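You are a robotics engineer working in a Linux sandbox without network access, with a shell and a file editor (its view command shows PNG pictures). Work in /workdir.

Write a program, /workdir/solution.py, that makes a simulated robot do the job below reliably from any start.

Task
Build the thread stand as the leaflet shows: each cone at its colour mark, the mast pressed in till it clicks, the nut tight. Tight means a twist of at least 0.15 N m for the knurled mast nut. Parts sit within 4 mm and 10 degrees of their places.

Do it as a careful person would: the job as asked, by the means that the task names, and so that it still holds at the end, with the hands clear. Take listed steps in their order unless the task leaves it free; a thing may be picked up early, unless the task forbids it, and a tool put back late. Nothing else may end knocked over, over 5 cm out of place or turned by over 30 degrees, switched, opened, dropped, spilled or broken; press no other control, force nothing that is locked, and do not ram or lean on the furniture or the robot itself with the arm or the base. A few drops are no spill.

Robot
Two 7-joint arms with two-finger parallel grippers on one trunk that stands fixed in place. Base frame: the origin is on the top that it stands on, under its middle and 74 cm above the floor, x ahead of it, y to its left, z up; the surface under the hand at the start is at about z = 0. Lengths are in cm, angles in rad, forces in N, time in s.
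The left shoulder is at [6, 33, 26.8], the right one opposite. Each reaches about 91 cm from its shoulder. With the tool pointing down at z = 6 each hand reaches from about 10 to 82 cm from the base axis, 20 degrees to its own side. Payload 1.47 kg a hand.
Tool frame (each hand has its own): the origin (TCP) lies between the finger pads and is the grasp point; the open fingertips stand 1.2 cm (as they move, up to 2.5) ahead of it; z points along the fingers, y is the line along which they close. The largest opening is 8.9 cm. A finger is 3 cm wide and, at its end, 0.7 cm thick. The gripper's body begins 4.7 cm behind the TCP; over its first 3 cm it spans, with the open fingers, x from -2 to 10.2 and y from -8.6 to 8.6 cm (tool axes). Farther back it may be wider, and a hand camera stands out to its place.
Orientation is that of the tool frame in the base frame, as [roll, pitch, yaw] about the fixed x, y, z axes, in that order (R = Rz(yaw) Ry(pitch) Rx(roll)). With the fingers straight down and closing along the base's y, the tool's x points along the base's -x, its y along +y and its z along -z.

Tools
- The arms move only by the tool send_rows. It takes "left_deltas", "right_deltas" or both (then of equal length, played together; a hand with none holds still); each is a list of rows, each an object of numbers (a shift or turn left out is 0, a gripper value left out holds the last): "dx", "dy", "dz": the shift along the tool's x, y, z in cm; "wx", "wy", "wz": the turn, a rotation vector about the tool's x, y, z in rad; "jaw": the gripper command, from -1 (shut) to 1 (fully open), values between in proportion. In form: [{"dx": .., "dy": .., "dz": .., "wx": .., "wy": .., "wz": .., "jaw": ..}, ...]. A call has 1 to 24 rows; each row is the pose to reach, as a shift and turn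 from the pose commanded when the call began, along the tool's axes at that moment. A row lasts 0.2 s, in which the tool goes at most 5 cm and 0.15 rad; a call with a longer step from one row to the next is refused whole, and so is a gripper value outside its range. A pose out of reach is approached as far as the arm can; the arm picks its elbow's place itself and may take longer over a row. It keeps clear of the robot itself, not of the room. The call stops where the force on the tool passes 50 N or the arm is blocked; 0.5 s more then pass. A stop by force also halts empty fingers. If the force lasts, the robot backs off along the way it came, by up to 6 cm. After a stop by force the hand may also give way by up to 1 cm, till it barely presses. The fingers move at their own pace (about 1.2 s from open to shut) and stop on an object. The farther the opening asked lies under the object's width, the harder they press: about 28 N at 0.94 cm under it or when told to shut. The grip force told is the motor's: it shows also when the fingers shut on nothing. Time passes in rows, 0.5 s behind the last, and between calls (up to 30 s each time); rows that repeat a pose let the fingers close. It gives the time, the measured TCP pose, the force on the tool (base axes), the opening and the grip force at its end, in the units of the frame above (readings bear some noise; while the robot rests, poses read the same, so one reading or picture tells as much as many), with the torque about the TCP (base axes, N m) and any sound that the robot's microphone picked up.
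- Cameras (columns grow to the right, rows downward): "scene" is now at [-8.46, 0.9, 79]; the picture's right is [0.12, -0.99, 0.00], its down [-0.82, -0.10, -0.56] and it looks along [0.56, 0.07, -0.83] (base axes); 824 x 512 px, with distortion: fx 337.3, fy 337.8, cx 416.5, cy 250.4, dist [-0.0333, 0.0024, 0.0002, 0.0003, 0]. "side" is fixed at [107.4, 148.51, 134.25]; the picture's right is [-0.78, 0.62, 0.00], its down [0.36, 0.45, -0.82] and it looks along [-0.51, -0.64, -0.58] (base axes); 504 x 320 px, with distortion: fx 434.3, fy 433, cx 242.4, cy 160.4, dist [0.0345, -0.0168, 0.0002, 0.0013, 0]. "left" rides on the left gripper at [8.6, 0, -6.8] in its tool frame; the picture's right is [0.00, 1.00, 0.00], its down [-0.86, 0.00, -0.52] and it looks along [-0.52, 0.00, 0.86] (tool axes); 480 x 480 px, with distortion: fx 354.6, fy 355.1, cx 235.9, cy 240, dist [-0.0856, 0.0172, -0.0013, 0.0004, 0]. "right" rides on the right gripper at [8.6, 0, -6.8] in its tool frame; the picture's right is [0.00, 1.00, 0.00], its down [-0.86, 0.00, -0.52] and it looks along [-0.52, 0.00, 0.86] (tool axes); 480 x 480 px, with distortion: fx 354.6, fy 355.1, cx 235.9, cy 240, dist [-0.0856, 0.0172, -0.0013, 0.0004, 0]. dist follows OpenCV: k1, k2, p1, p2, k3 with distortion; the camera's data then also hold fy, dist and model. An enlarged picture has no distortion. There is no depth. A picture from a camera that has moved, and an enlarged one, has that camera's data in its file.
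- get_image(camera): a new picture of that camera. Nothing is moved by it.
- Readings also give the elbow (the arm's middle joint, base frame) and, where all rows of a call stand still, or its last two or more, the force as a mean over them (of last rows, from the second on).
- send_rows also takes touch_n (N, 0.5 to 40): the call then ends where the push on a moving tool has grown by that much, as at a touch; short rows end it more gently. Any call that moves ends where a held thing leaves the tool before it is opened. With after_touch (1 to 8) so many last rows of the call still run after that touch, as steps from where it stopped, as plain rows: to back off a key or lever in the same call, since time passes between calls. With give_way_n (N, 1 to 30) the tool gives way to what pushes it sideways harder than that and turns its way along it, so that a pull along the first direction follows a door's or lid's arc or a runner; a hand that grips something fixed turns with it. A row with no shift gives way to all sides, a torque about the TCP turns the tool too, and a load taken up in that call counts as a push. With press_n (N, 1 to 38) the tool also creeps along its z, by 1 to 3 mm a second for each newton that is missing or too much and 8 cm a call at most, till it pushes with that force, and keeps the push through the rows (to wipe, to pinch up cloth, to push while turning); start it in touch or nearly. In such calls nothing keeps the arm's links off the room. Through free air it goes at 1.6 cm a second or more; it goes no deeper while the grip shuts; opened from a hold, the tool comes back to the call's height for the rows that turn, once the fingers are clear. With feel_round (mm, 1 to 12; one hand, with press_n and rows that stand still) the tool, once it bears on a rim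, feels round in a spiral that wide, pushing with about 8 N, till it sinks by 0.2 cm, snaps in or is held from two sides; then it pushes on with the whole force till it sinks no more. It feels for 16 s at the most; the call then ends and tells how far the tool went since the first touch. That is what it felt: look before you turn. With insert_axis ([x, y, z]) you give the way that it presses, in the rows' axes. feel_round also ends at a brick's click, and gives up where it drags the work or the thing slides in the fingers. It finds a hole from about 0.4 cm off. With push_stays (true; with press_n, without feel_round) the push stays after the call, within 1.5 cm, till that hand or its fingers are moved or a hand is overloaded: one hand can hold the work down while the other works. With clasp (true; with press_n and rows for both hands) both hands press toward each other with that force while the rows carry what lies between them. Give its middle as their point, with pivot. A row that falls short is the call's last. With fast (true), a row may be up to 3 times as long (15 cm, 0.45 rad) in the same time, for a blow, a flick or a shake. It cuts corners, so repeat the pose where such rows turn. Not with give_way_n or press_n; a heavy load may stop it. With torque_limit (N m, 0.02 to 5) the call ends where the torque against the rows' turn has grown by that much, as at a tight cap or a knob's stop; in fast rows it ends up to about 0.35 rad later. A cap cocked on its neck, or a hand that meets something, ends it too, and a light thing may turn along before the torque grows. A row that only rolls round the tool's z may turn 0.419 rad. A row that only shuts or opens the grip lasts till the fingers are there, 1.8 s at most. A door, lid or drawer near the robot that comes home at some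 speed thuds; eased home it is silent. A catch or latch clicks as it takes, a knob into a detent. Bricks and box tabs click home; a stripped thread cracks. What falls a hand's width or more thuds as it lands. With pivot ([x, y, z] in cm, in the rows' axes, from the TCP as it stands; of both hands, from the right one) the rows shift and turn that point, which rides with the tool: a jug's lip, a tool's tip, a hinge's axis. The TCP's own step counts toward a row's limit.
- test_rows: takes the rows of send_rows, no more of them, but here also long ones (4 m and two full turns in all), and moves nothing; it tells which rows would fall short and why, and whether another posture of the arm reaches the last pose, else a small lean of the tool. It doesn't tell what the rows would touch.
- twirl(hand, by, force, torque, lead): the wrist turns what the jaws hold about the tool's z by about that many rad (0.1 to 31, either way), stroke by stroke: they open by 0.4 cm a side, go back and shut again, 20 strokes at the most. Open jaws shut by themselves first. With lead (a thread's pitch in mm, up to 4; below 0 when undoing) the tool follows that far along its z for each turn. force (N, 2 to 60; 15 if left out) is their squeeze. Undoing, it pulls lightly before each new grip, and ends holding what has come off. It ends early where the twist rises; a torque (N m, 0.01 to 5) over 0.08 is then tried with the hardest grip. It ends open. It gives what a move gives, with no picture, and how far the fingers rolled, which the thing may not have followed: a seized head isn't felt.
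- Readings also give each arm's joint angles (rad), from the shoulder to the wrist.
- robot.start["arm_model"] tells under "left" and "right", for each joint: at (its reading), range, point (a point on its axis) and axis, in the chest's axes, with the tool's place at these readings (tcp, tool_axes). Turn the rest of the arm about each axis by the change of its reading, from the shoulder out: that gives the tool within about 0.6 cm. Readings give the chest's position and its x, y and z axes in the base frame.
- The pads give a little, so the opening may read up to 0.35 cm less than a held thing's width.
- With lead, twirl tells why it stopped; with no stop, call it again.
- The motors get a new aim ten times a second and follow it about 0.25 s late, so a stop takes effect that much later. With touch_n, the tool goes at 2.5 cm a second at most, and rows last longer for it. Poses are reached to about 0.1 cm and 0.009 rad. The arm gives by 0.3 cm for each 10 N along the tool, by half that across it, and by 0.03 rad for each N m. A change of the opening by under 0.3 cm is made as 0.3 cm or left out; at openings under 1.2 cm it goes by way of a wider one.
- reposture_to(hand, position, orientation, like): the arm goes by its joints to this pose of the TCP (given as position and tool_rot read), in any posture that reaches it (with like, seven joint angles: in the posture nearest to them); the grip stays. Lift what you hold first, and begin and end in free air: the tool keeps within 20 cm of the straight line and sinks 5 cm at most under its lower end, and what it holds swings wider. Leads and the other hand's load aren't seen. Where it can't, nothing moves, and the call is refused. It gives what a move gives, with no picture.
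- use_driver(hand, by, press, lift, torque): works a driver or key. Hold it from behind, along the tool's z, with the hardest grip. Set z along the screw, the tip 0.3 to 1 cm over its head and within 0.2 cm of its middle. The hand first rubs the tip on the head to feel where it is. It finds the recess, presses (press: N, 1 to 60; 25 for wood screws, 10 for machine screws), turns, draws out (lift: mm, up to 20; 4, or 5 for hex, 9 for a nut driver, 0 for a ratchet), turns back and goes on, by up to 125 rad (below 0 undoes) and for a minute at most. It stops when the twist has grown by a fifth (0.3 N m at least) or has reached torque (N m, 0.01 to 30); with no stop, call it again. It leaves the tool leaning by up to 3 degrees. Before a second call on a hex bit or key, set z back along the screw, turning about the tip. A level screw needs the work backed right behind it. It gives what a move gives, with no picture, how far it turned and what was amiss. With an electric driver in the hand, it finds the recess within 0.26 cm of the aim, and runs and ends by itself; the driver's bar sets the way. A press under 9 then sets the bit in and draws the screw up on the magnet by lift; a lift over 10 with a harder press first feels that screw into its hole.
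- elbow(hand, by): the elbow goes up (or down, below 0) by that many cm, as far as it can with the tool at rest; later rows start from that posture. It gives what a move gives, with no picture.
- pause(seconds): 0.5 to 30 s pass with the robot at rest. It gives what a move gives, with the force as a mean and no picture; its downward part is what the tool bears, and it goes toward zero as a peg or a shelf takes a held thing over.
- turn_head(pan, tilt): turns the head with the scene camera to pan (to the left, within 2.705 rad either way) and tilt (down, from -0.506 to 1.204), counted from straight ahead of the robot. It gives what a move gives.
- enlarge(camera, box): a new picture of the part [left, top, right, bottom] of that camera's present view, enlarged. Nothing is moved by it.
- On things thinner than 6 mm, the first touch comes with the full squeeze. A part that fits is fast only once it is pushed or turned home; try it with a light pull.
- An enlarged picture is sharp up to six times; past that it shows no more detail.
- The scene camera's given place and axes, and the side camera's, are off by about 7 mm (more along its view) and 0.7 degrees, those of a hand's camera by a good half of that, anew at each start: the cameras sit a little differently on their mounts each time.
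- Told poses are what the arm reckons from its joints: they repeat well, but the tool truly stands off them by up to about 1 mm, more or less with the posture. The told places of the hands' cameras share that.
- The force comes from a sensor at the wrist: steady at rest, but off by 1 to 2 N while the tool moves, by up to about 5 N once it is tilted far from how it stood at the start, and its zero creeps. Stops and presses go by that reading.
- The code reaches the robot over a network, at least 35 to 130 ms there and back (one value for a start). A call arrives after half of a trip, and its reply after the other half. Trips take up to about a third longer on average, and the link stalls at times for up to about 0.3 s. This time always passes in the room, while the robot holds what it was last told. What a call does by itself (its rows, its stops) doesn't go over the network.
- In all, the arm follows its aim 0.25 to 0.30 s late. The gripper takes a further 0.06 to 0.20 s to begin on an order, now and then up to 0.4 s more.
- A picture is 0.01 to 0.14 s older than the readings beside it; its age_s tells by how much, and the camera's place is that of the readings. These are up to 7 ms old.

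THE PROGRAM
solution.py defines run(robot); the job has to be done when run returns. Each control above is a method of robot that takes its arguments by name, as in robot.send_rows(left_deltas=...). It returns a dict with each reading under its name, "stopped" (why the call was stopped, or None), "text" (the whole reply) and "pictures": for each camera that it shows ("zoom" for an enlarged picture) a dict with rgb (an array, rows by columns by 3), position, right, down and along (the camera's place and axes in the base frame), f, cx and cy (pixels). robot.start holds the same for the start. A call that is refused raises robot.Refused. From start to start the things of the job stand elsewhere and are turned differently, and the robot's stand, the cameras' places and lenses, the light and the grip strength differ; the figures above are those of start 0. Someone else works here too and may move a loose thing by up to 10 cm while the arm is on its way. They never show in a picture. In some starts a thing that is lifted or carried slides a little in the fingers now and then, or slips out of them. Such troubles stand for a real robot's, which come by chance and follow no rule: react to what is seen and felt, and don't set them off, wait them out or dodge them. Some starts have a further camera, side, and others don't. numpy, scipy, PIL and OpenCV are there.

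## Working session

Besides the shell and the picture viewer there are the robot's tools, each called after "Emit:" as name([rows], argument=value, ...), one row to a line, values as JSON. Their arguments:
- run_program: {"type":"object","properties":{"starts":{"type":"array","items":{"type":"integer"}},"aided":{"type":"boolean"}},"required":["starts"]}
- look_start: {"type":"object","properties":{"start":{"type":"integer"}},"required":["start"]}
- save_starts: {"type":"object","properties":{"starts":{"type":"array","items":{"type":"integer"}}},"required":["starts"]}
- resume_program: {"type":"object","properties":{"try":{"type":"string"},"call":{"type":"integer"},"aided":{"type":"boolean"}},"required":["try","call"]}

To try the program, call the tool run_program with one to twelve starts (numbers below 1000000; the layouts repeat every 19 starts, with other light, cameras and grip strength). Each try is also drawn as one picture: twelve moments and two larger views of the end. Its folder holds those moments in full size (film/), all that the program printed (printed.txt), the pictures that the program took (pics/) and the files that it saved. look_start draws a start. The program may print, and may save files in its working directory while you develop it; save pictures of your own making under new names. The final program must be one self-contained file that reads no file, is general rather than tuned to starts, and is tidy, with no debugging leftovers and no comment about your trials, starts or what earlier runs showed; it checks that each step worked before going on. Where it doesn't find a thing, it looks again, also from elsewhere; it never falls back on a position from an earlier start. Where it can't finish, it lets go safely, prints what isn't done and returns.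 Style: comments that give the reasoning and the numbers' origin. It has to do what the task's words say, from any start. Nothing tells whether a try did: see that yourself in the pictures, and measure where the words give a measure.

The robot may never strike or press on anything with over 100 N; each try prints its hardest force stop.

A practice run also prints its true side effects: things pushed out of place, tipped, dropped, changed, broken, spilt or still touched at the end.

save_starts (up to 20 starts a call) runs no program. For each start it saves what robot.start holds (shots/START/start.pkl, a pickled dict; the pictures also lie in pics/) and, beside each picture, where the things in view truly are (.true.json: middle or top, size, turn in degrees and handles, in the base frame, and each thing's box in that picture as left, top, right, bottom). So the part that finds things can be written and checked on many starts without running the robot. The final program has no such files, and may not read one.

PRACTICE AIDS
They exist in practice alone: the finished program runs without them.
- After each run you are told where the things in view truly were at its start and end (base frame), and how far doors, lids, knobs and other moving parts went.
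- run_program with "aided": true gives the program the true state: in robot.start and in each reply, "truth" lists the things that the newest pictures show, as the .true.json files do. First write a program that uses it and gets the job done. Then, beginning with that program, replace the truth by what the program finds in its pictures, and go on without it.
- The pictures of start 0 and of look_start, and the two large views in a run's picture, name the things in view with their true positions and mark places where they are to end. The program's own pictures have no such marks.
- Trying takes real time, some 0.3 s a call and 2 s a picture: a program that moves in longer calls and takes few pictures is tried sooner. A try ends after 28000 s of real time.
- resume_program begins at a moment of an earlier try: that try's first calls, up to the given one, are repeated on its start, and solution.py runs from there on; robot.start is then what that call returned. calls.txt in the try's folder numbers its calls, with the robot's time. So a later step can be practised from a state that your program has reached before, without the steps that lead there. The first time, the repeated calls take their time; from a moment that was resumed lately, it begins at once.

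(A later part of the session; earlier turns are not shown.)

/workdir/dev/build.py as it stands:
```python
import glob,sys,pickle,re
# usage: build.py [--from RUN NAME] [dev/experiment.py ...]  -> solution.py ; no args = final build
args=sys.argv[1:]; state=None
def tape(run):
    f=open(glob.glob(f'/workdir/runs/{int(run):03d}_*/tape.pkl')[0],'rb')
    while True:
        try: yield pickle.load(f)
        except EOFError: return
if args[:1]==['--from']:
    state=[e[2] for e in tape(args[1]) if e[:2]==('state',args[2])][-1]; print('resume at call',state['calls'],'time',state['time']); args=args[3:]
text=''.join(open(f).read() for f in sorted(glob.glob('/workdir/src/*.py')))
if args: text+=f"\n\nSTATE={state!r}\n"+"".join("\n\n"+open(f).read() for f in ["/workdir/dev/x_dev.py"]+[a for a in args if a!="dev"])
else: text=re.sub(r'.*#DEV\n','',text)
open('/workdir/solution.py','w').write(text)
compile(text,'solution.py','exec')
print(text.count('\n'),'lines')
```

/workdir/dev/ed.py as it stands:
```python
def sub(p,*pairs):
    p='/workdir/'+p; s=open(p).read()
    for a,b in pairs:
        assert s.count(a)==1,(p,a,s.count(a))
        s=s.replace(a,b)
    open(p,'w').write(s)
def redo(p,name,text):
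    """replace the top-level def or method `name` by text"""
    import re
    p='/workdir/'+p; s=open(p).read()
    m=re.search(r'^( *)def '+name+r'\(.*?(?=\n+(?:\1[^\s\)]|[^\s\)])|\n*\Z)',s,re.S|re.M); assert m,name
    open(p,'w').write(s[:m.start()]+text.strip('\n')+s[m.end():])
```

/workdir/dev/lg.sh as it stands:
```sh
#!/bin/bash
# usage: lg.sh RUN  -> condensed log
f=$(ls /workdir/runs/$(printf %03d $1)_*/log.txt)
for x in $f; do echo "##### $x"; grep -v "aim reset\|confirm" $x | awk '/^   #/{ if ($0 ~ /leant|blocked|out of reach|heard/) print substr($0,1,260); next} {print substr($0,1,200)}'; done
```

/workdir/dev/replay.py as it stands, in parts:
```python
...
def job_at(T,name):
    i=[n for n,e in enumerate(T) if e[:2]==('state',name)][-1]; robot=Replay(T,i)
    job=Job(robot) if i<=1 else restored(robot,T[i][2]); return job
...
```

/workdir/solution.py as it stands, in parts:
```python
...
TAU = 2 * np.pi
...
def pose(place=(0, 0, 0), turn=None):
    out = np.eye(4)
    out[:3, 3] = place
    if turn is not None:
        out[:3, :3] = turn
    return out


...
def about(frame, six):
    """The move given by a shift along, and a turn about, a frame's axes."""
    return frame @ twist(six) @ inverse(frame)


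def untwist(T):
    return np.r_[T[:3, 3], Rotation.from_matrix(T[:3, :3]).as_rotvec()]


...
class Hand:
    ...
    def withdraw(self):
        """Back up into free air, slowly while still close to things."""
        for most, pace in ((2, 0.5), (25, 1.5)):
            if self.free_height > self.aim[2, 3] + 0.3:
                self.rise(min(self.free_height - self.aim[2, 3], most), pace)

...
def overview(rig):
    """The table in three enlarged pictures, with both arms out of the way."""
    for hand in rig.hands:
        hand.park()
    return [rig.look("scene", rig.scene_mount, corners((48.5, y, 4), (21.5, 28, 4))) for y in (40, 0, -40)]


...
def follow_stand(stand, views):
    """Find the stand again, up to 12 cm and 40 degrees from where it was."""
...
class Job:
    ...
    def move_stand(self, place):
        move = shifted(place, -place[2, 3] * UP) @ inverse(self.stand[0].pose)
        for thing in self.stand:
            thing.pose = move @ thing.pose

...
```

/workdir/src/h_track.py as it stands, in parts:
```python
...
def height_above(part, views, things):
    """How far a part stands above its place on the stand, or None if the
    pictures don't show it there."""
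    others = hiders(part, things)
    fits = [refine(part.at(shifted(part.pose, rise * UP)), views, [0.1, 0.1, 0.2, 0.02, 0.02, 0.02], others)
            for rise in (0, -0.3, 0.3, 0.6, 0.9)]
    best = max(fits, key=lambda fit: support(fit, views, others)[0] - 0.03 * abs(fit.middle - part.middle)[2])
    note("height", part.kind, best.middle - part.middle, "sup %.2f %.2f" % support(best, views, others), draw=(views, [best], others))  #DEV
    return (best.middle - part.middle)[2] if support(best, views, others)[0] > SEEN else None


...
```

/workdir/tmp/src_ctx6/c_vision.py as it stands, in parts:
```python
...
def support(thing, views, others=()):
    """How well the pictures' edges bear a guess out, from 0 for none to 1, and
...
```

View /workdir/tmp/m.jpg

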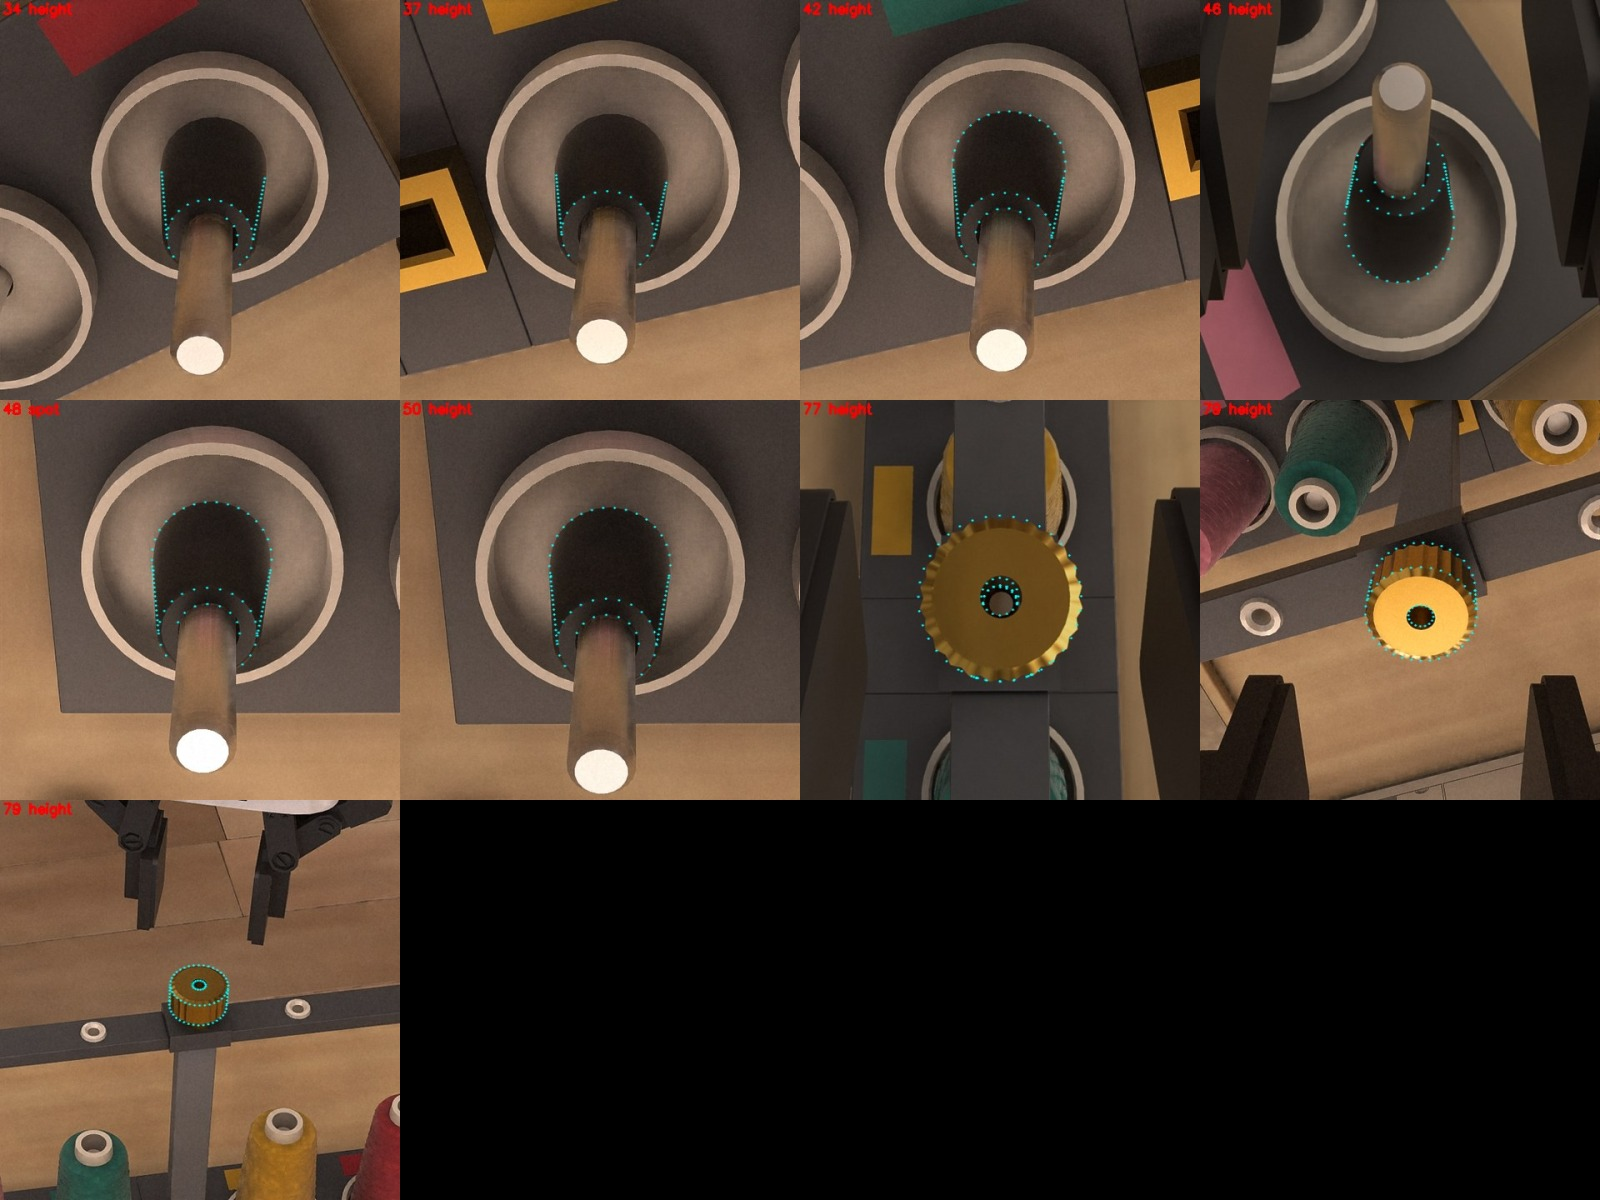

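```bash
cd /workdir && python3 - <<'E'
exec(open('dev/ed.py').read())
sub('src/h_track.py',
("""    best = max(fits, key=lambda fit: support(fit, views, others)[0] - 0.03 * abs(fit.middle - part.middle)[2])
""","""    # Seen from above, a rise looks much like a shift aside, so the nearer fit is favoured.
    best = max(fits, key=lambda fit: support(fit, views, others)[0] - abs(fit.middle - part.middle) @ [0.4, 0.4, 0.2])
"""))
E
OMP_NUM_THREADS=1 timeout 550 python3 dev/replay.py 21 11f2 12f1 12f2 19f1 20t1 2>&1 | grep  "height\|==\|TROUB" | cut -c1-260; grep -n -A32 "checkpoint 11f1" runs/021*/log.txt | cut -c1-220
```

```text
== 11f2
height holder [-0.01  0.04 -0.03] sup 0.86 0.57 [n3]
== 12f1
height holder [-0.07 -0.02  0.09] sup 0.89 0.77 [n7]
== 12f2
height holder [-0.05 -0.02  0.01] sup 0.86 0.54 [n10]
== 19f1
height nut [-0.03 -0.01 -0.07] sup 0.68 0.76 [n14]
== 20t1
height nut [-0.   -0.06  0.02] sup 0.64 1.00 [n16]
265:== checkpoint 11f1 call 321 t 572.8 cpu 79 real 709
266-plan holder [ 30.   -44.77   1.05] right cost 5.3 direct [ 2.09  0.    3.06 -0.   -1.83 -0.  ]
267-   #322 580.9s r send_ 1 [0. 0. 0.]  p [ 51.03 -21.27  16.27] F [ 0.6  0.3 -0.1] w 4.03 0.1 
268-spot holder [ 30.04 -44.77   1.04] [ 0.04 -0.   -0.01] sup 0.86 1.00 [n38]
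269-   #327 587.4s r send_ 1 [-0.02  0.    0.02]  p [ 28.45 -44.82  15.54] F [0.4 0.  0. ] w 4.03 0.1 
270-   #328 592.8s r send_ 24 [ 4.1   0.   11.27] {'touch_n': 5} p [ 28.48 -44.82   3.55] F [0.4 0.1 0.1] w 4.03 0.1 
271-   #329 593.6s r send_ 1 [0.17 0.   0.47] {'touch_n': 5} p [ 28.51 -44.83   3.  ] F [ 0.5 -0.2  0.4] w 4.03 0.1 
272-   #330 595.0s r send_ 1 [0. 0. 0.]  p [ 28.51 -44.83   2.99] F [0.5 0.1 0.1] w 2.23 27.6 
273-grip 2.23 for 2.04 off [ 0.12 -0.07 -0.2 ]
274-   #331 596.3s r send_ 4 [-0.68  0.   -1.88]  p [ 28.49 -44.83   5.04] F [ 0.5  0.4 -0.2] w 2.23 27.9 
275-   #332 598.5s r send_ 8 [-3.6   0.   -9.88]  p [ 28.5  -44.85  15.59] F [ 0.2  0.1 -0.1] w 2.23 27.7 
276-   REFUSED reposture_to it found no way there; nothing moved
277-   REFUSED reposture_to it found no way there; nothing moved
278-   #337 610.5s r send_ 24 [-9.2  -0.    2.46] {'touch_n': 4} p [ 39.03 -13.57   6.02] F [1.1 0.6 0.9] w 2.23 27.7 
279-   #338 612.3s r send_ 6 [-2.3  -0.    0.62] {'touch_n': 4} p [ 39.03 -13.55   3.62] F [ 1.  -0.1  0.8] w 2.23 27.8 
280-   #339 614.6s r send_ 10 [-0.77  0.    0.21] {'touch_n': 2.5} p [ 39.01 -13.54   3.16] F [0.9 0.3 1.3] w 2.23 28.1 stopped in row 9 (right hand): TOUCH
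281-   #340 615.6s r send_ 1 [0. 0. 0.]  p [ 39.02 -13.54   3.15] F [0.9 0.4 1. ] w 3.25 0.1 
282-   #341 617.0s r send_ 4 [ 1.93  0.   -0.52]  p [ 39.01 -13.55   5.18] F [0.7 0.1 0.7] w 3.25 0.0 
283-   #342 619.0s r send_ 7 [10.04  0.   -2.69]  p [ 38.95 -13.58  15.58] F [1.1 0.5 0.2] w 3.25 0.0 
284-!! TROUBLE the part had to be set down for a new grasp 
285-== checkpoint 11r1 call 342 t 619.0 cpu 87 real 760
286-follow stand 0.89 [-0.03 -0.05 -0.    0.   -0.   -0.  ] [n39]
287-   confirm red [36.89 18.79  5.3 ] 0.81 1.00
288-   confirm yellow [36.29  5.57  5.3 ] 0.78 1.00
289-   confirm teal [40.02 26.46  5.3 ] 0.84 1.00
290-   confirm pink [42.71 15.11  5.3 ] 0.72 1.00
291-   confirm holder [ 46.75 -32.18   1.06] 0.78 1.00
292-   confirm guide [58.41 14.5   2.9 ] 0.82 1.00
293-   confirm mast [52.73 15.08  2.9 ] 0.73 1.00
294-   confirm nut [42.91 -1.83  1.  ] 0.72 1.00
295-   confirm holder [ 39.  -11.5   1.7] 0.93 1.00
296-restock {} hints [] traces []
297-== checkpoint 11f2 call 347 t 622.3 cpu 90 real 768
```

```bash
cd /workdir && python3 dev/build.py dev
```

```text
2251 lines
```

Emit:
run_program(starts=[28])

```text
start 28: the program ran to its end; ended at 1293 s after 606 calls; force stops 0; side effects: none; picture: runs/022_start28/film.png
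truly, at the start (base frame, cm): thread stand base middle [46.4, -5.6, 1.8], turned 168.0 degrees; spool pin middle [37.1, -39.7, 5.7], turned 93.0 degrees; white cone saucer middle [63.5, -38.0, 1.6], turned 59.0 degrees; black cone holder middle [28.6, -23.7, 1.1], turned -94.0 degrees; red thread cone middle [37.3, 37.0, 5.3], turned 93.0 degrees; spool pin middle [36.8, -33.4, 5.7], turned 93.0 degrees; white cone saucer middle [63.5, -28.9, 1.4], turned -36.0 degrees; black cone holder middle [56.0, -45.4, 1.1], turned -9.0 degrees; yellow thread cone middle [36.4, 15.3, 1.9], turned -178.0 degrees; spool pin middle [36.5, -27.0, 5.7], turned 93.0 degrees; white cone saucer middle [44.5, -34.7, 1.8], turned 77.0 degrees; black cone holder middle [39.8, -22.3, 2.9], turned -152.0 degrees; teal thread cone middle [43.2, 41.7, 5.3], turned 91.0 degrees; spool pin middle [36.2, -20.6, 5.7], turned 93.0 degrees; white cone saucer middle [55.1, -19.3, 1.8], turned -96.0 degrees; black cone holder middle [45.8, -27.1, 2.9], turned -76.0 degrees
truly, at the end (base frame, cm): thread stand base middle [46.4, -5.6, 1.8], turned 168.0 degrees; spool pin middle [57.1, -8.3, 5.3], turned 123.0 degrees; white cone saucer middle [35.5, -3.9, 2.7], turned 70.0 degrees; black cone holder middle [35.6, -3.8, 4.1], turned 8.0 degrees; red thread cone middle [57.2, -8.3, 6.5], turned 37.0 degrees; spool pin middle [50.9, -7.0, 5.3], turned 123.0 degrees; white cone saucer middle [41.7, -5.2, 2.7], turned -49.0 degrees; black cone holder middle [41.7, -5.1, 4.1], turned -30.0 degrees; yellow thread cone middle [50.9, -7.0, 6.5], turned 180.0 degrees; spool pin middle [41.7, -5.1, 5.3], turned 123.0 degrees; white cone saucer middle [50.9, -7.0, 2.7], turned 111.0 degrees; black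 cone holder middle [50.8, -7.0, 4.1], turned -135.0 degrees; teal thread cone middle [41.7, -5.2, 6.5], turned 35.0 degrees; spool pin middle [35.6, -3.9, 5.3], turned 108.0 degrees; white cone saucer middle [57.1, -8.3, 2.7], turned -93.0 degrees; black cone holder middle [57.1, -8.3, 4.1], turned -59.0 degrees
The thread stand is built.
```

```bash
cd /workdir && dev/lg.sh 22 | grep -v "miss mm" | awk '/^  slide/{ if ($3-$2>0.05) print; next} /^gauge/{print substr($0,1,70); next} {print}' | cut -c1-130
```

```text
##### /workdir/runs/022_start28/log.txt
== checkpoint 0l1 call 0 t 0.0 cpu 1 real 0
calibrated left 5 [1.95 6.2  3.22 0.28 3.33 0.06] [46.4  -5.65  1.9 ] (0.963406653607882, 0.9038461538461539) [0.94, 0.93, 0.92, 0
calibrated right 5 [-6.54  0.36 -5.58  4.64 -1.33 -3.92] [46.36 -5.6   1.9 ] (0.9210930065611654, 0.9230769230769231) [0.93, 0.91,
survey scene [ 1.1   4.97  1.32 -3.97 -0.28 -3.92] missing Counter() [n3]
== checkpoint 1f1 call 68 t 110.0 cpu 42 real 158
plan pin [ 37.05 -39.74   5.7 ] right cost 0.6 direct [0.   0.   8.39 0.   3.14 0.  ]
spot pin [ 37.07 -39.74   5.7 ] [0.02 0.01 0.  ] sup 0.66 0.82 [n4]
grip 1.0 for 1.0 off [ 0.05 -0.14 -0.36]
gauge pin load [ 0.5   0.14 -0.22 -0.01  0.5  -0.  ] base [-0.11 -0.19
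gauge pin load [-0.29  0.01 -0.15 -0.03 -0.07  0.  ] base [ 0.31 -0.16
   lowered to 1.87 for 0.78 [ 1.  -0.1  0. ]
   lowered to 0.81 for 0.78 [ 0.8 -0.6  0.6]
height pin [ 0.01 -0.01 -0.01] sup 0.82 0.82 [n7]
== checkpoint 2f1 call 96 t 186.8 cpu 44 real 250
plan pin [ 36.77 -33.33   5.7 ] right cost 0.5 direct [0.   0.   8.39 0.   3.14 0.  ]
spot pin [ 36.78 -33.36   5.7 ] [ 0.01 -0.03  0.  ] sup 0.60 0.84 [n8]
grip 1.0 for 1.0 off [-0.09  0.32 -0.36]
gauge pin load [ 0.55  0.13 -0.29 -0.02  0.25  0.  ] base [-0.48  0.02
gauge pin load [-0.17  0.09  0.09 -0.04 -0.42  0.  ] base [-0.03 -0.  
   lowered to 0.82 for 0.79 [0.6 0.4 1.1]
height pin [-0.05  0.    0.03] sup 0.82 0.82 [n11]
== checkpoint 3f1 call 123 t 232.5 cpu 47 real 316
plan pin [ 36.46 -26.98   5.7 ] right cost 0.5 direct [0.   0.   8.39 0.   3.14 0.  ]
spot pin [ 36.49 -26.96   5.7 ] [0.03 0.02 0.  ] sup 0.69 0.82 [n12]
grip 1.0 for 1.0 off [-0.41 -0.25  0.24]
gauge pin load [0.24 0.26 0.02 0.07 0.32 0.  ] base [ 0.4   0.19 -0.23
gauge pin load [-0.03 -0.02  0.05 -0.08 -0.32  0.  ] base [-0.28 -0.22
   lowered to 0.77 for 0.81 [ 0.8 -0.1  0.8]
height pin [-0.04 -0.01 -0.01] sup 0.80 0.82 [n15]
== checkpoint 4f1 call 149 t 277.3 cpu 50 real 378
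plan pin [ 36.15 -20.59   5.7 ] right cost 0.4 direct [0.   0.   8.39 0.   3.14 0.  ]
spot pin [ 36.19 -20.59   5.7 ] [ 0.04 -0.    0.  ] sup 0.62 0.82 [n16]
grip 1.0 for 1.0 off [-0.19  0.03 -0.06]
gauge pin load [-0.01 -0.04 -0.7  -0.11 -0.15  0.  ] base [ 0.11  0.18
gauge pin load [ 0.04  0.06  0.04 -0.04 -0.07  0.  ] base [-0.03 -0.43
   lowered to 0.85 for 0.82 [0.2 0.3 0.7]
height pin [-0.   -0.01 -0.05] sup 0.80 0.82 [n19]
== checkpoint 5f1 call 175 t 318.3 cpu 52 real 438
plan saucer [ 55.02 -19.31   1.8 ] right cost 2.3 direct [0.   0.   2.43 0.   3.14 0.  ]
spot saucer [ 55.04 -19.29   1.8 ] [ 0.02  0.02 -0.  ] sup 0.89 1.00 [n20]
grip 5.16 for 5.2 off [0.09 0.29 0.73]
gauge saucer load [ 0.32  0.08  0.26 -0.01 -0.29  0.  ] base [ 0.19  0
   lowered to 3.05 for 3.38 [ 0.8  0.4 -0.1]
height saucer [-0.03  0.05  0.02] sup 0.90 0.72 [n22]
== checkpoint 6f1 call 199 t 364.1 cpu 57 real 501
plan saucer [ 44.42 -34.71   1.8 ] right cost 2.2 direct [0.   0.   2.43 0.   3.14 0.  ]
spot saucer [ 44.44 -34.7    1.8 ] [0.02 0.01 0.  ] sup 0.92 1.00 [n23]
grip 5.2 for 5.2 off [-0.05 -0.64 -0.37]
gauge saucer load [ 0.53  0.35 -0.06 -0.14 -0.24 -0.  ] base [ 0.04  0
   lowered to 3.06 for 3.39 [ 0.6 -0.2  0.3]
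height saucer [-0.03  0.03  0.01] sup 0.89 0.72 [n25]
== checkpoint 7f1 call 222 t 410.6 cpu 60 real 567
plan saucer [ 63.46 -28.94   1.48] right cost 2.3 direct [-0.62  0.    2.5  -0.   -2.88 -0.  ]
spot saucer [ 63.44 -28.89   1.47] [-0.02  0.05 -0.02] sup 0.92 1.00 [n26]
grip 5.16 for 5.2 off [ 0.04 -0.21  0.01]
gauge saucer load [-0.12 -0.01  0.51  0.06  0.33 -0.01] base [-0.03 -0
   lowered to 3.10 for 3.41 [0.4 0.1 0.6]
height saucer [ 0.   -0.08 -0.  ] sup 0.87 0.64 [n28]
== checkpoint 8f1 call 248 t 461.7 cpu 65 real 641
plan saucer [ 63.49 -38.04   1.59] right cost 2.1 direct [ 0.21  0.    2.51 -0.   -2.62 -0.  ]
spot saucer [ 63.49 -38.     1.61] [0.   0.03 0.02] sup 0.92 1.00 [n29]
grip 5.16 for 5.2 off [ 0.2   0.09 -0.03]
  slide 0.75 0.80 [-0.73 -0.12  1.09 -0.   -0.   -0.  ]
gauge saucer load [-0.36  0.05  0.82  1.09  0.1   0.15] base [-0.19  0
   lowered to 2.31 for 2.52 [0.3 0.4 1. ]
height saucer [-0.04 -0.02 -0.01] sup 0.92 0.74 [n31]
== checkpoint 9f1 call 274 t 512.6 cpu 68 real 718
plan holder [ 45.77 -27.15   2.9 ] right cost 0.8 direct [0.7  0.   3.6  0.   3.14 0.  ]
spot holder [ 45.81 -27.12   2.9 ] [0.05 0.03 0.  ] sup 0.92 1.00 [n32]
grip 2.24 for 2.12 off [-0.07 -0.28  0.13]
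gauge holder load [ 0.12 -0.   -0.19 -0.03 -0.08  0.01] base [-0.05 -0
   lowered to 2.92 for 3.15 [0.2 0.4 0. ]
height holder [-0.02  0.06  0.08] sup 0.89 0.80 [n34]
== checkpoint 10f1 call 297 t 553.6 cpu 71 real 772
plan holder [ 39.75 -22.32   2.9 ] right cost 0.8 direct [0.7  0.   3.6  0.   3.14 0.  ]
spot holder [ 39.74 -22.33   2.9 ] [-0.   -0.01  0.  ] sup 0.91 1.00 [n35]
grip 2.2 for 2.12 off [-0.18 -0.47 -0.17]
gauge holder load [ 0.19  0.02 -0.47 -0.14 -0.08  0.  ] base [0.23 0.3
   lowered to 2.82 for 3.16 [0.4 0.3 0.4]
height holder [-0.08 -0.02  0.04] sup 0.88 0.78 [n37]
== checkpoint 11f1 call 320 t 599.4 cpu 77 real 835
plan holder [ 55.89 -45.37   1.07] right cost 3.4 direct [-1.76  0.    3.95  0.    2.62  0.  ]
spot holder [ 55.98 -45.33   1.03] [ 0.09  0.04 -0.04] sup 0.82 1.00 [n38]
grip 2.04 for 1.92 off [-0.09  0.08 -0.6 ]
gauge holder load [ 0.42 -0.31 -0.04 -1.34 -0.41  0.23] base [-0.18 -0
   lowered to 2.91 for 3.18 [0.2 0.4 0.3]
height holder [-0.01  0.03  0.01] sup 0.82 0.60 [n40]
== checkpoint 12f1 call 346 t 655.5 cpu 87 real 914
plan holder [ 28.48 -23.7    1.11] left cost 0.8 detour [-1.79  0.    0.65  0.    1.57  0.  ]
spot holder [ 28.56 -23.74   1.07] [ 0.08 -0.04 -0.04] sup 0.79 1.00 [n41]
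grip 2.32 for 2.4 off [-0.1   0.04 -0.21]
plan holder [48.    8.    1.02] left cost 3.8 direct [ 2.09  0.    2.26 -0.   -1.83 -0.  ]
spot holder [47.94  7.97  1.05] [-0.06 -0.03  0.03] sup 0.89 1.00 [n42]
grip 2.36 for 2.24 off [ 0.08 -0.09  0.18]
  slide 0.74 0.80 [ 0.4  -0.01 -0.72  0.06 -0.   -0.03]
gauge holder load [-0.45 -0.46 -0.1  -0.46  0.17 -0.65] base [ 0.01  0
   lowered to 3.40 for 3.69 [ 1.5  0.6 -0.7]
height holder [ 0.05 -0.01 -0.04] sup 0.88 0.58 [n44]
== checkpoint 13f1 call 391 t 759.3 cpu 107 real 1057
plan red [37.31 36.97  5.3 ] left cost 0.6 direct [0.   0.   6.21 0.   3.14 0.  ]
spot red [37.32 36.93  5.3 ] [ 0.01 -0.03  0.  ] sup 0.87 1.00 [n45]
grip 3.76 for 3.72 off [-0.21  0.16 -0.24]
gauge red load [-0.15  0.01  0.41 -0.33 -0.03  0.  ] base [ 0.11 -0.19
   lowered to 2.47 for 2.35 [-0.1 -0.2  0.8]
height red [ 0.08 -0.01 -0.07] sup 0.84 0.85 [n47]
== checkpoint 14f1 call 416 t 807.4 cpu 111 real 1134
plan yellow [36.38 15.23  1.88] left cost 2.1 direct [-1.35  0.    5.98  0.    2.09  0.  ]
spot yellow [36.42 15.21  1.9 ] [ 0.03 -0.02  0.02] sup 0.75 1.00 [n48]
grip 3.76 for 3.7600000000000002 off [ 0.01 -0.18 -0.28]
gauge yellow load [-0.58  0.08  0.89  0.32  0.02 -0.14] base [0.23 0.2
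   lowered to 2.38 for 2.36 [1.2 0.5 0.1]
height yellow [ 0.05 -0.06  0.03] sup 0.82 0.51 [n50]
== checkpoint 15f1 call 441 t 855.1 cpu 116 real 1212
plan teal [43.15 41.68  5.3 ] left cost 0.5 direct [0.   0.   6.21 0.   3.14 0.  ]
spot teal [43.18 41.69  5.3 ] [0.03 0.01 0.  ] sup 0.88 1.00 [n51]
grip 3.76 for 3.72 off [-0.37  0.03  0.06]
gauge teal load [-0.1  -0.07  0.21 -0.1   0.16 -0.  ] base [-0.33 -0.0
   lowered to 2.43 for 2.38 [-0.3 -0.2  0.7]
height teal [ 0.02 -0.05 -0.05] sup 0.81 0.85 [n53]
== checkpoint 16f1 call 464 t 899.8 cpu 120 real 1288
plan pink [43.97 34.23  5.3 ] left cost 0.5 direct [0.   0.   6.21 0.   3.14 0.  ]
spot pink [43.97 34.18  5.3 ] [ 0.   -0.05 -0.  ] sup 0.85 1.00 [n54]
grip 3.76 for 3.72 off [ 0.47 -0.35  0.06]
gauge pink load [ 0.35  0.05  0.17 -0.03  0.04  0.  ] base [-0.01 -0.3
   lowered to 2.45 for 2.39 [-0.3 -0.1  0.7]
height pink [-0.01 -0.08 -0.06] sup 0.81 0.87 [n56]
== checkpoint 17f1 call 487 t 942.9 cpu 123 real 1355
plan mast [53.4  34.86  2.9 ] left cost 2.0 direct [ 0.    1.38 13.88  1.76 -1.76  0.73]
spot mast [53.45 35.01  2.9 ] [0.05 0.15 0.  ] sup 0.92 0.40 [n57]
grip 1.8 for 1.8 off [-0.55 -0.14  0.71]
gauge mast load [-1.14 -0.15  1.18 -0.2   0.16  0.03] base [-0.16  0.3
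gauge mast load [ 0.24 -0.1  -0.12  0.06 -0.   -0.03] base [ 1.13 -0.0
   lowered to 0.88 for 0.80 [ 1.4  0.3 -0.5]
height mast [ 0.03 -0.03 -0.13] sup 0.70 1.00 [n60]
== checkpoint 18p1 call 516 t 993.3 cpu 129 real 1449
spot mast [46.25 -6.08 10.18] [0.05 0.03 0.01] sup 0.77 0.87 [n61]
grip 1.0 for 1.0 off [-0.17 -0.27 -0.06]
   #535 1020.8s r send_ 1 [-0.02  0.02  0.12]  p [46.29 -6.08 14.96] F [-3.8 -2.8 16.4] w 1.0 27.8  heard: snap
pressed [-4.  -2.9 16.3] 'snap' True
== checkpoint 18f1 call 539 t 1028.3 cpu 129 real 1544
plan guide [59.14 34.85  2.9 ] left cost 1.1 direct [0.   0.   2.   0.   3.14 0.  ]
spot guide [59.19 34.83  2.9 ] [ 0.05 -0.02  0.  ] sup 0.89 0.84 [n62]
grip 2.2 for 2.2 off [ 0.07  0.07 -0.16]
gauge guide load [ 0.05  0.24 -0.12 -0.04 -0.28 -0.15] base [-0.86  0.
   lowered to 17.34 for 17.30 [ 0.2 -0.1  0.8]
height guide [0.01 0.03 0.08] sup 0.74 0.82 [n64]
== checkpoint 19f1 call 564 t 1074.5 cpu 132 real 1616
plan nut [40.37 28.11  2.2 ] left cost 0.9 direct [0.   0.   2.84 0.   3.14 0.  ]
spot nut [40.42 28.11  2.2 ] [0.05 0.01 0.  ] sup 0.65 1.00 [n65]
grip 2.56 for 2.56 off [0.09 0.27 0.44]
  slide 0.51 0.60 [ 0.3  -0.1   0.72  0.   -0.    0.  ]
gauge nut load [ 0.23  0.18  0.94 -0.59  0.36  0.  ] base [-0.14 -0.07
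   lowered to 18.87 for 18.90 [ 0.2 -0.2 -0.2]
height nut [-0.    0.04 -0.07] sup 0.70 1.00 [n67]
== checkpoint 20t1 call 587 t 1116.1 cpu 135 real 1681
spot nut [46.35 -6.13 19.89] [ 0.04  0.   -0.01] sup 0.72 1.00 [n68]
grip 2.56 for 2.56 off [ 0.16 -0.21 -0.13]
height nut [-0.01  0.02 -0.05] sup 0.64 1.00 [n69]
nut rolled 36.041000000000004 True -0.04995981190680965
== checkpoint end call 606 t 1293.0 cpu 137 real 2256
```

View /workdir/runs/022_start28/film.png

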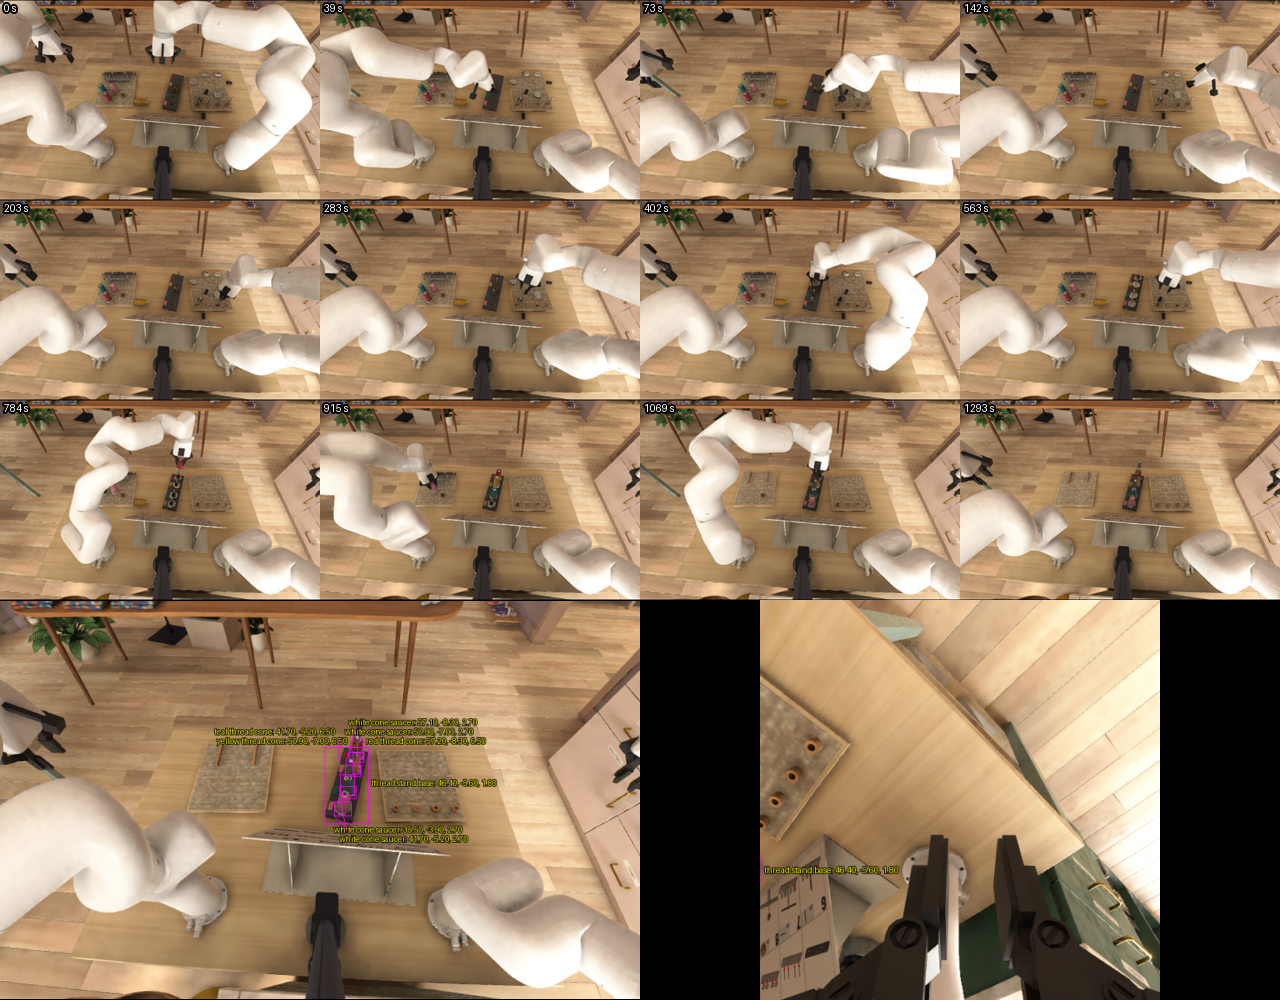

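```bash
cd /workdir && python3 dev/build.py >/dev/null && awk 'length>120{print NR": "$0}' solution.py; python3 -m pyflakes solution.py 2>&1 | head; python3 - <<'E'
import re,ast
s=open('/workdir/solution.py').read()
t=ast.parse(s)
names=set()
for n in ast.walk(t):
    if isinstance(n,(ast.FunctionDef,ast.ClassDef)): names.add(n.name)
    if isinstance(n,ast.Name) and isinstance(n.ctx,ast.Store): names.add(n.id)
    if isinstance(n,ast.alias): names.add(n.asname or n.name)
    if isinstance(n,ast.Attribute) and isinstance(n.ctx,ast.Store): names.add(n.attr)
for n in sorted(names):
    if len(re.findall(r'\b'+re.escape(n)+r'\b',s))<2: print('unused',n)
E
cat > tmp/t2.py <<'E'
import sys
sys.argv=['x']
exec(open('/workdir/dev/replay.py').read().split("if __name__")[0])
LOGF=open('/dev/null','w')
rng=np.random.default_rng(1)
for run,names in ((21,['11r1','13r1']),(19,None)):
    T=list(tape(run))
    names=names or [e[1] for e in T if e[0]=='state' and 'r' in e[1][-2:]]
    for name in names:
        job=job_at(T,name); rig=job.rig
        for h in rig.hands: h.withdraw()
        wide=overview(rig); true=job.stand[0].pose.copy()
        for k in range(4):
            a=rng.uniform(0,TAU); d=rng.uniform(2,10)
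            job.move_stand(about(true,(d*np.cos(a),d*np.sin(a),0,0,0,rng.uniform(-.6,.6)))@true)
            t0=time.time()
            try: p=follow_stand(job.stand,wide); print(run,name,'%.1f'%d,untwist(inverse(true)@p),'%.1fs'%(time.time()-t0))
            except Trouble as t: print(run,name,t)
E
OMP_NUM_THREADS=1 timeout 550 python3 tmp/t2.py
```

```text
1486:     return [rest for spot in free_spots(part, things) for standing in ways for rest in resting_seats(part, spot, standing)]
1514:     spans = [(min(part.distance(specks(thing)[:, :3]).min() for part in parts), thing) for thing in loose if thing not in parts]
1538:     return (np.reshape(centres, (-1, 1, 3)) + np.array(list(itertools.product((-1, 1), repeat=3))) * half).reshape(-1, 3)
1566:     return close_ups(hand, [((place[0] + ahead, place[1], 2), distance) for ahead, distance in ((0, 38), (-5, 32), (5, 32))])
1601:     return max(itertools.permutations(CONE_COLOURS), key=lambda order: sum(merits[pair] for pair in zip(STATIONS, order)))
python3.13: No module named pyflakes
unused REST_TOP
21 11r1 9.6 [-0.03 -0.05 -0.    0.   -0.   -0.  ] 3.3s
21 11r1 4.5 [-0.03 -0.06 -0.    0.   -0.   -0.  ] 2.8s
21 11r1 5.3 [-0.03 -0.06 -0.    0.   -0.   -0.  ] 2.7s
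21 11r1 8.0 [-0.03 -0.05 -0.   -0.    0.   -0.  ] 2.9s
21 13r1 8.3 [ 0.   -0.04  0.    0.   -0.   -0.  ] 3.1s
21 13r1 3.1 [ 0.   -0.04  0.   -0.    0.   -0.  ] 3.0s
21 13r1 4.1 [-0.   -0.04  0.    0.   -0.   -0.  ] 2.9s
21 13r1 5.9 [ 0.   -0.04  0.   -0.    0.   -0.  ] 3.2s
19 14r1 7.8 [-0.04  0.02  0.   -0.   -0.   -0.  ] 3.2s
19 14r1 3.3 [-0.04  0.02  0.   -0.   -0.   -0.  ] 3.4s
19 14r1 2.9 [-0.04  0.02  0.   -0.   -0.   -0.  ] 3.3s
19 14r1 6.9 [-0.04  0.02  0.    0.    0.   -0.  ] 3.2s
19 17r1 6.2 [0.01 0.01 0.   0.   0.   0.  ] 3.8s
19 17r1 7.1 [0.01 0.01 0.   0.   0.   0.  ] 4.0s
19 17r1 4.1 [0.01 0.01 0.   0.   0.   0.  ] 4.2s
19 17r1 6.1 [0.01 0.   0.   0.   0.   0.  ] 4.5s
19 17r2 8.6 [ 0. -0. -0.  0.  0. -0.] 4.0s
19 17r2 3.5 [ 0. -0. -0.  0.  0. -0.] 4.2s
19 17r2 2.7 [ 0. -0. -0. -0. -0. -0.] 3.8s
19 17r2 9.0 [ 0. -0. -0. -0. -0. -0.] 3.5s
19 17r3 2.1 [ 0. -0. -0. -0. -0.  0.] 3.7s
19 17r3 8.7 [ 0. -0. -0. -0. -0.  0.] 3.4s
19 17r3 7.1 [ 0. -0. -0.  0.  0.  0.] 4.3s
19 17r3 3.2 [ 0. -0. -0. -0. -0.  0.] 4.9s
```

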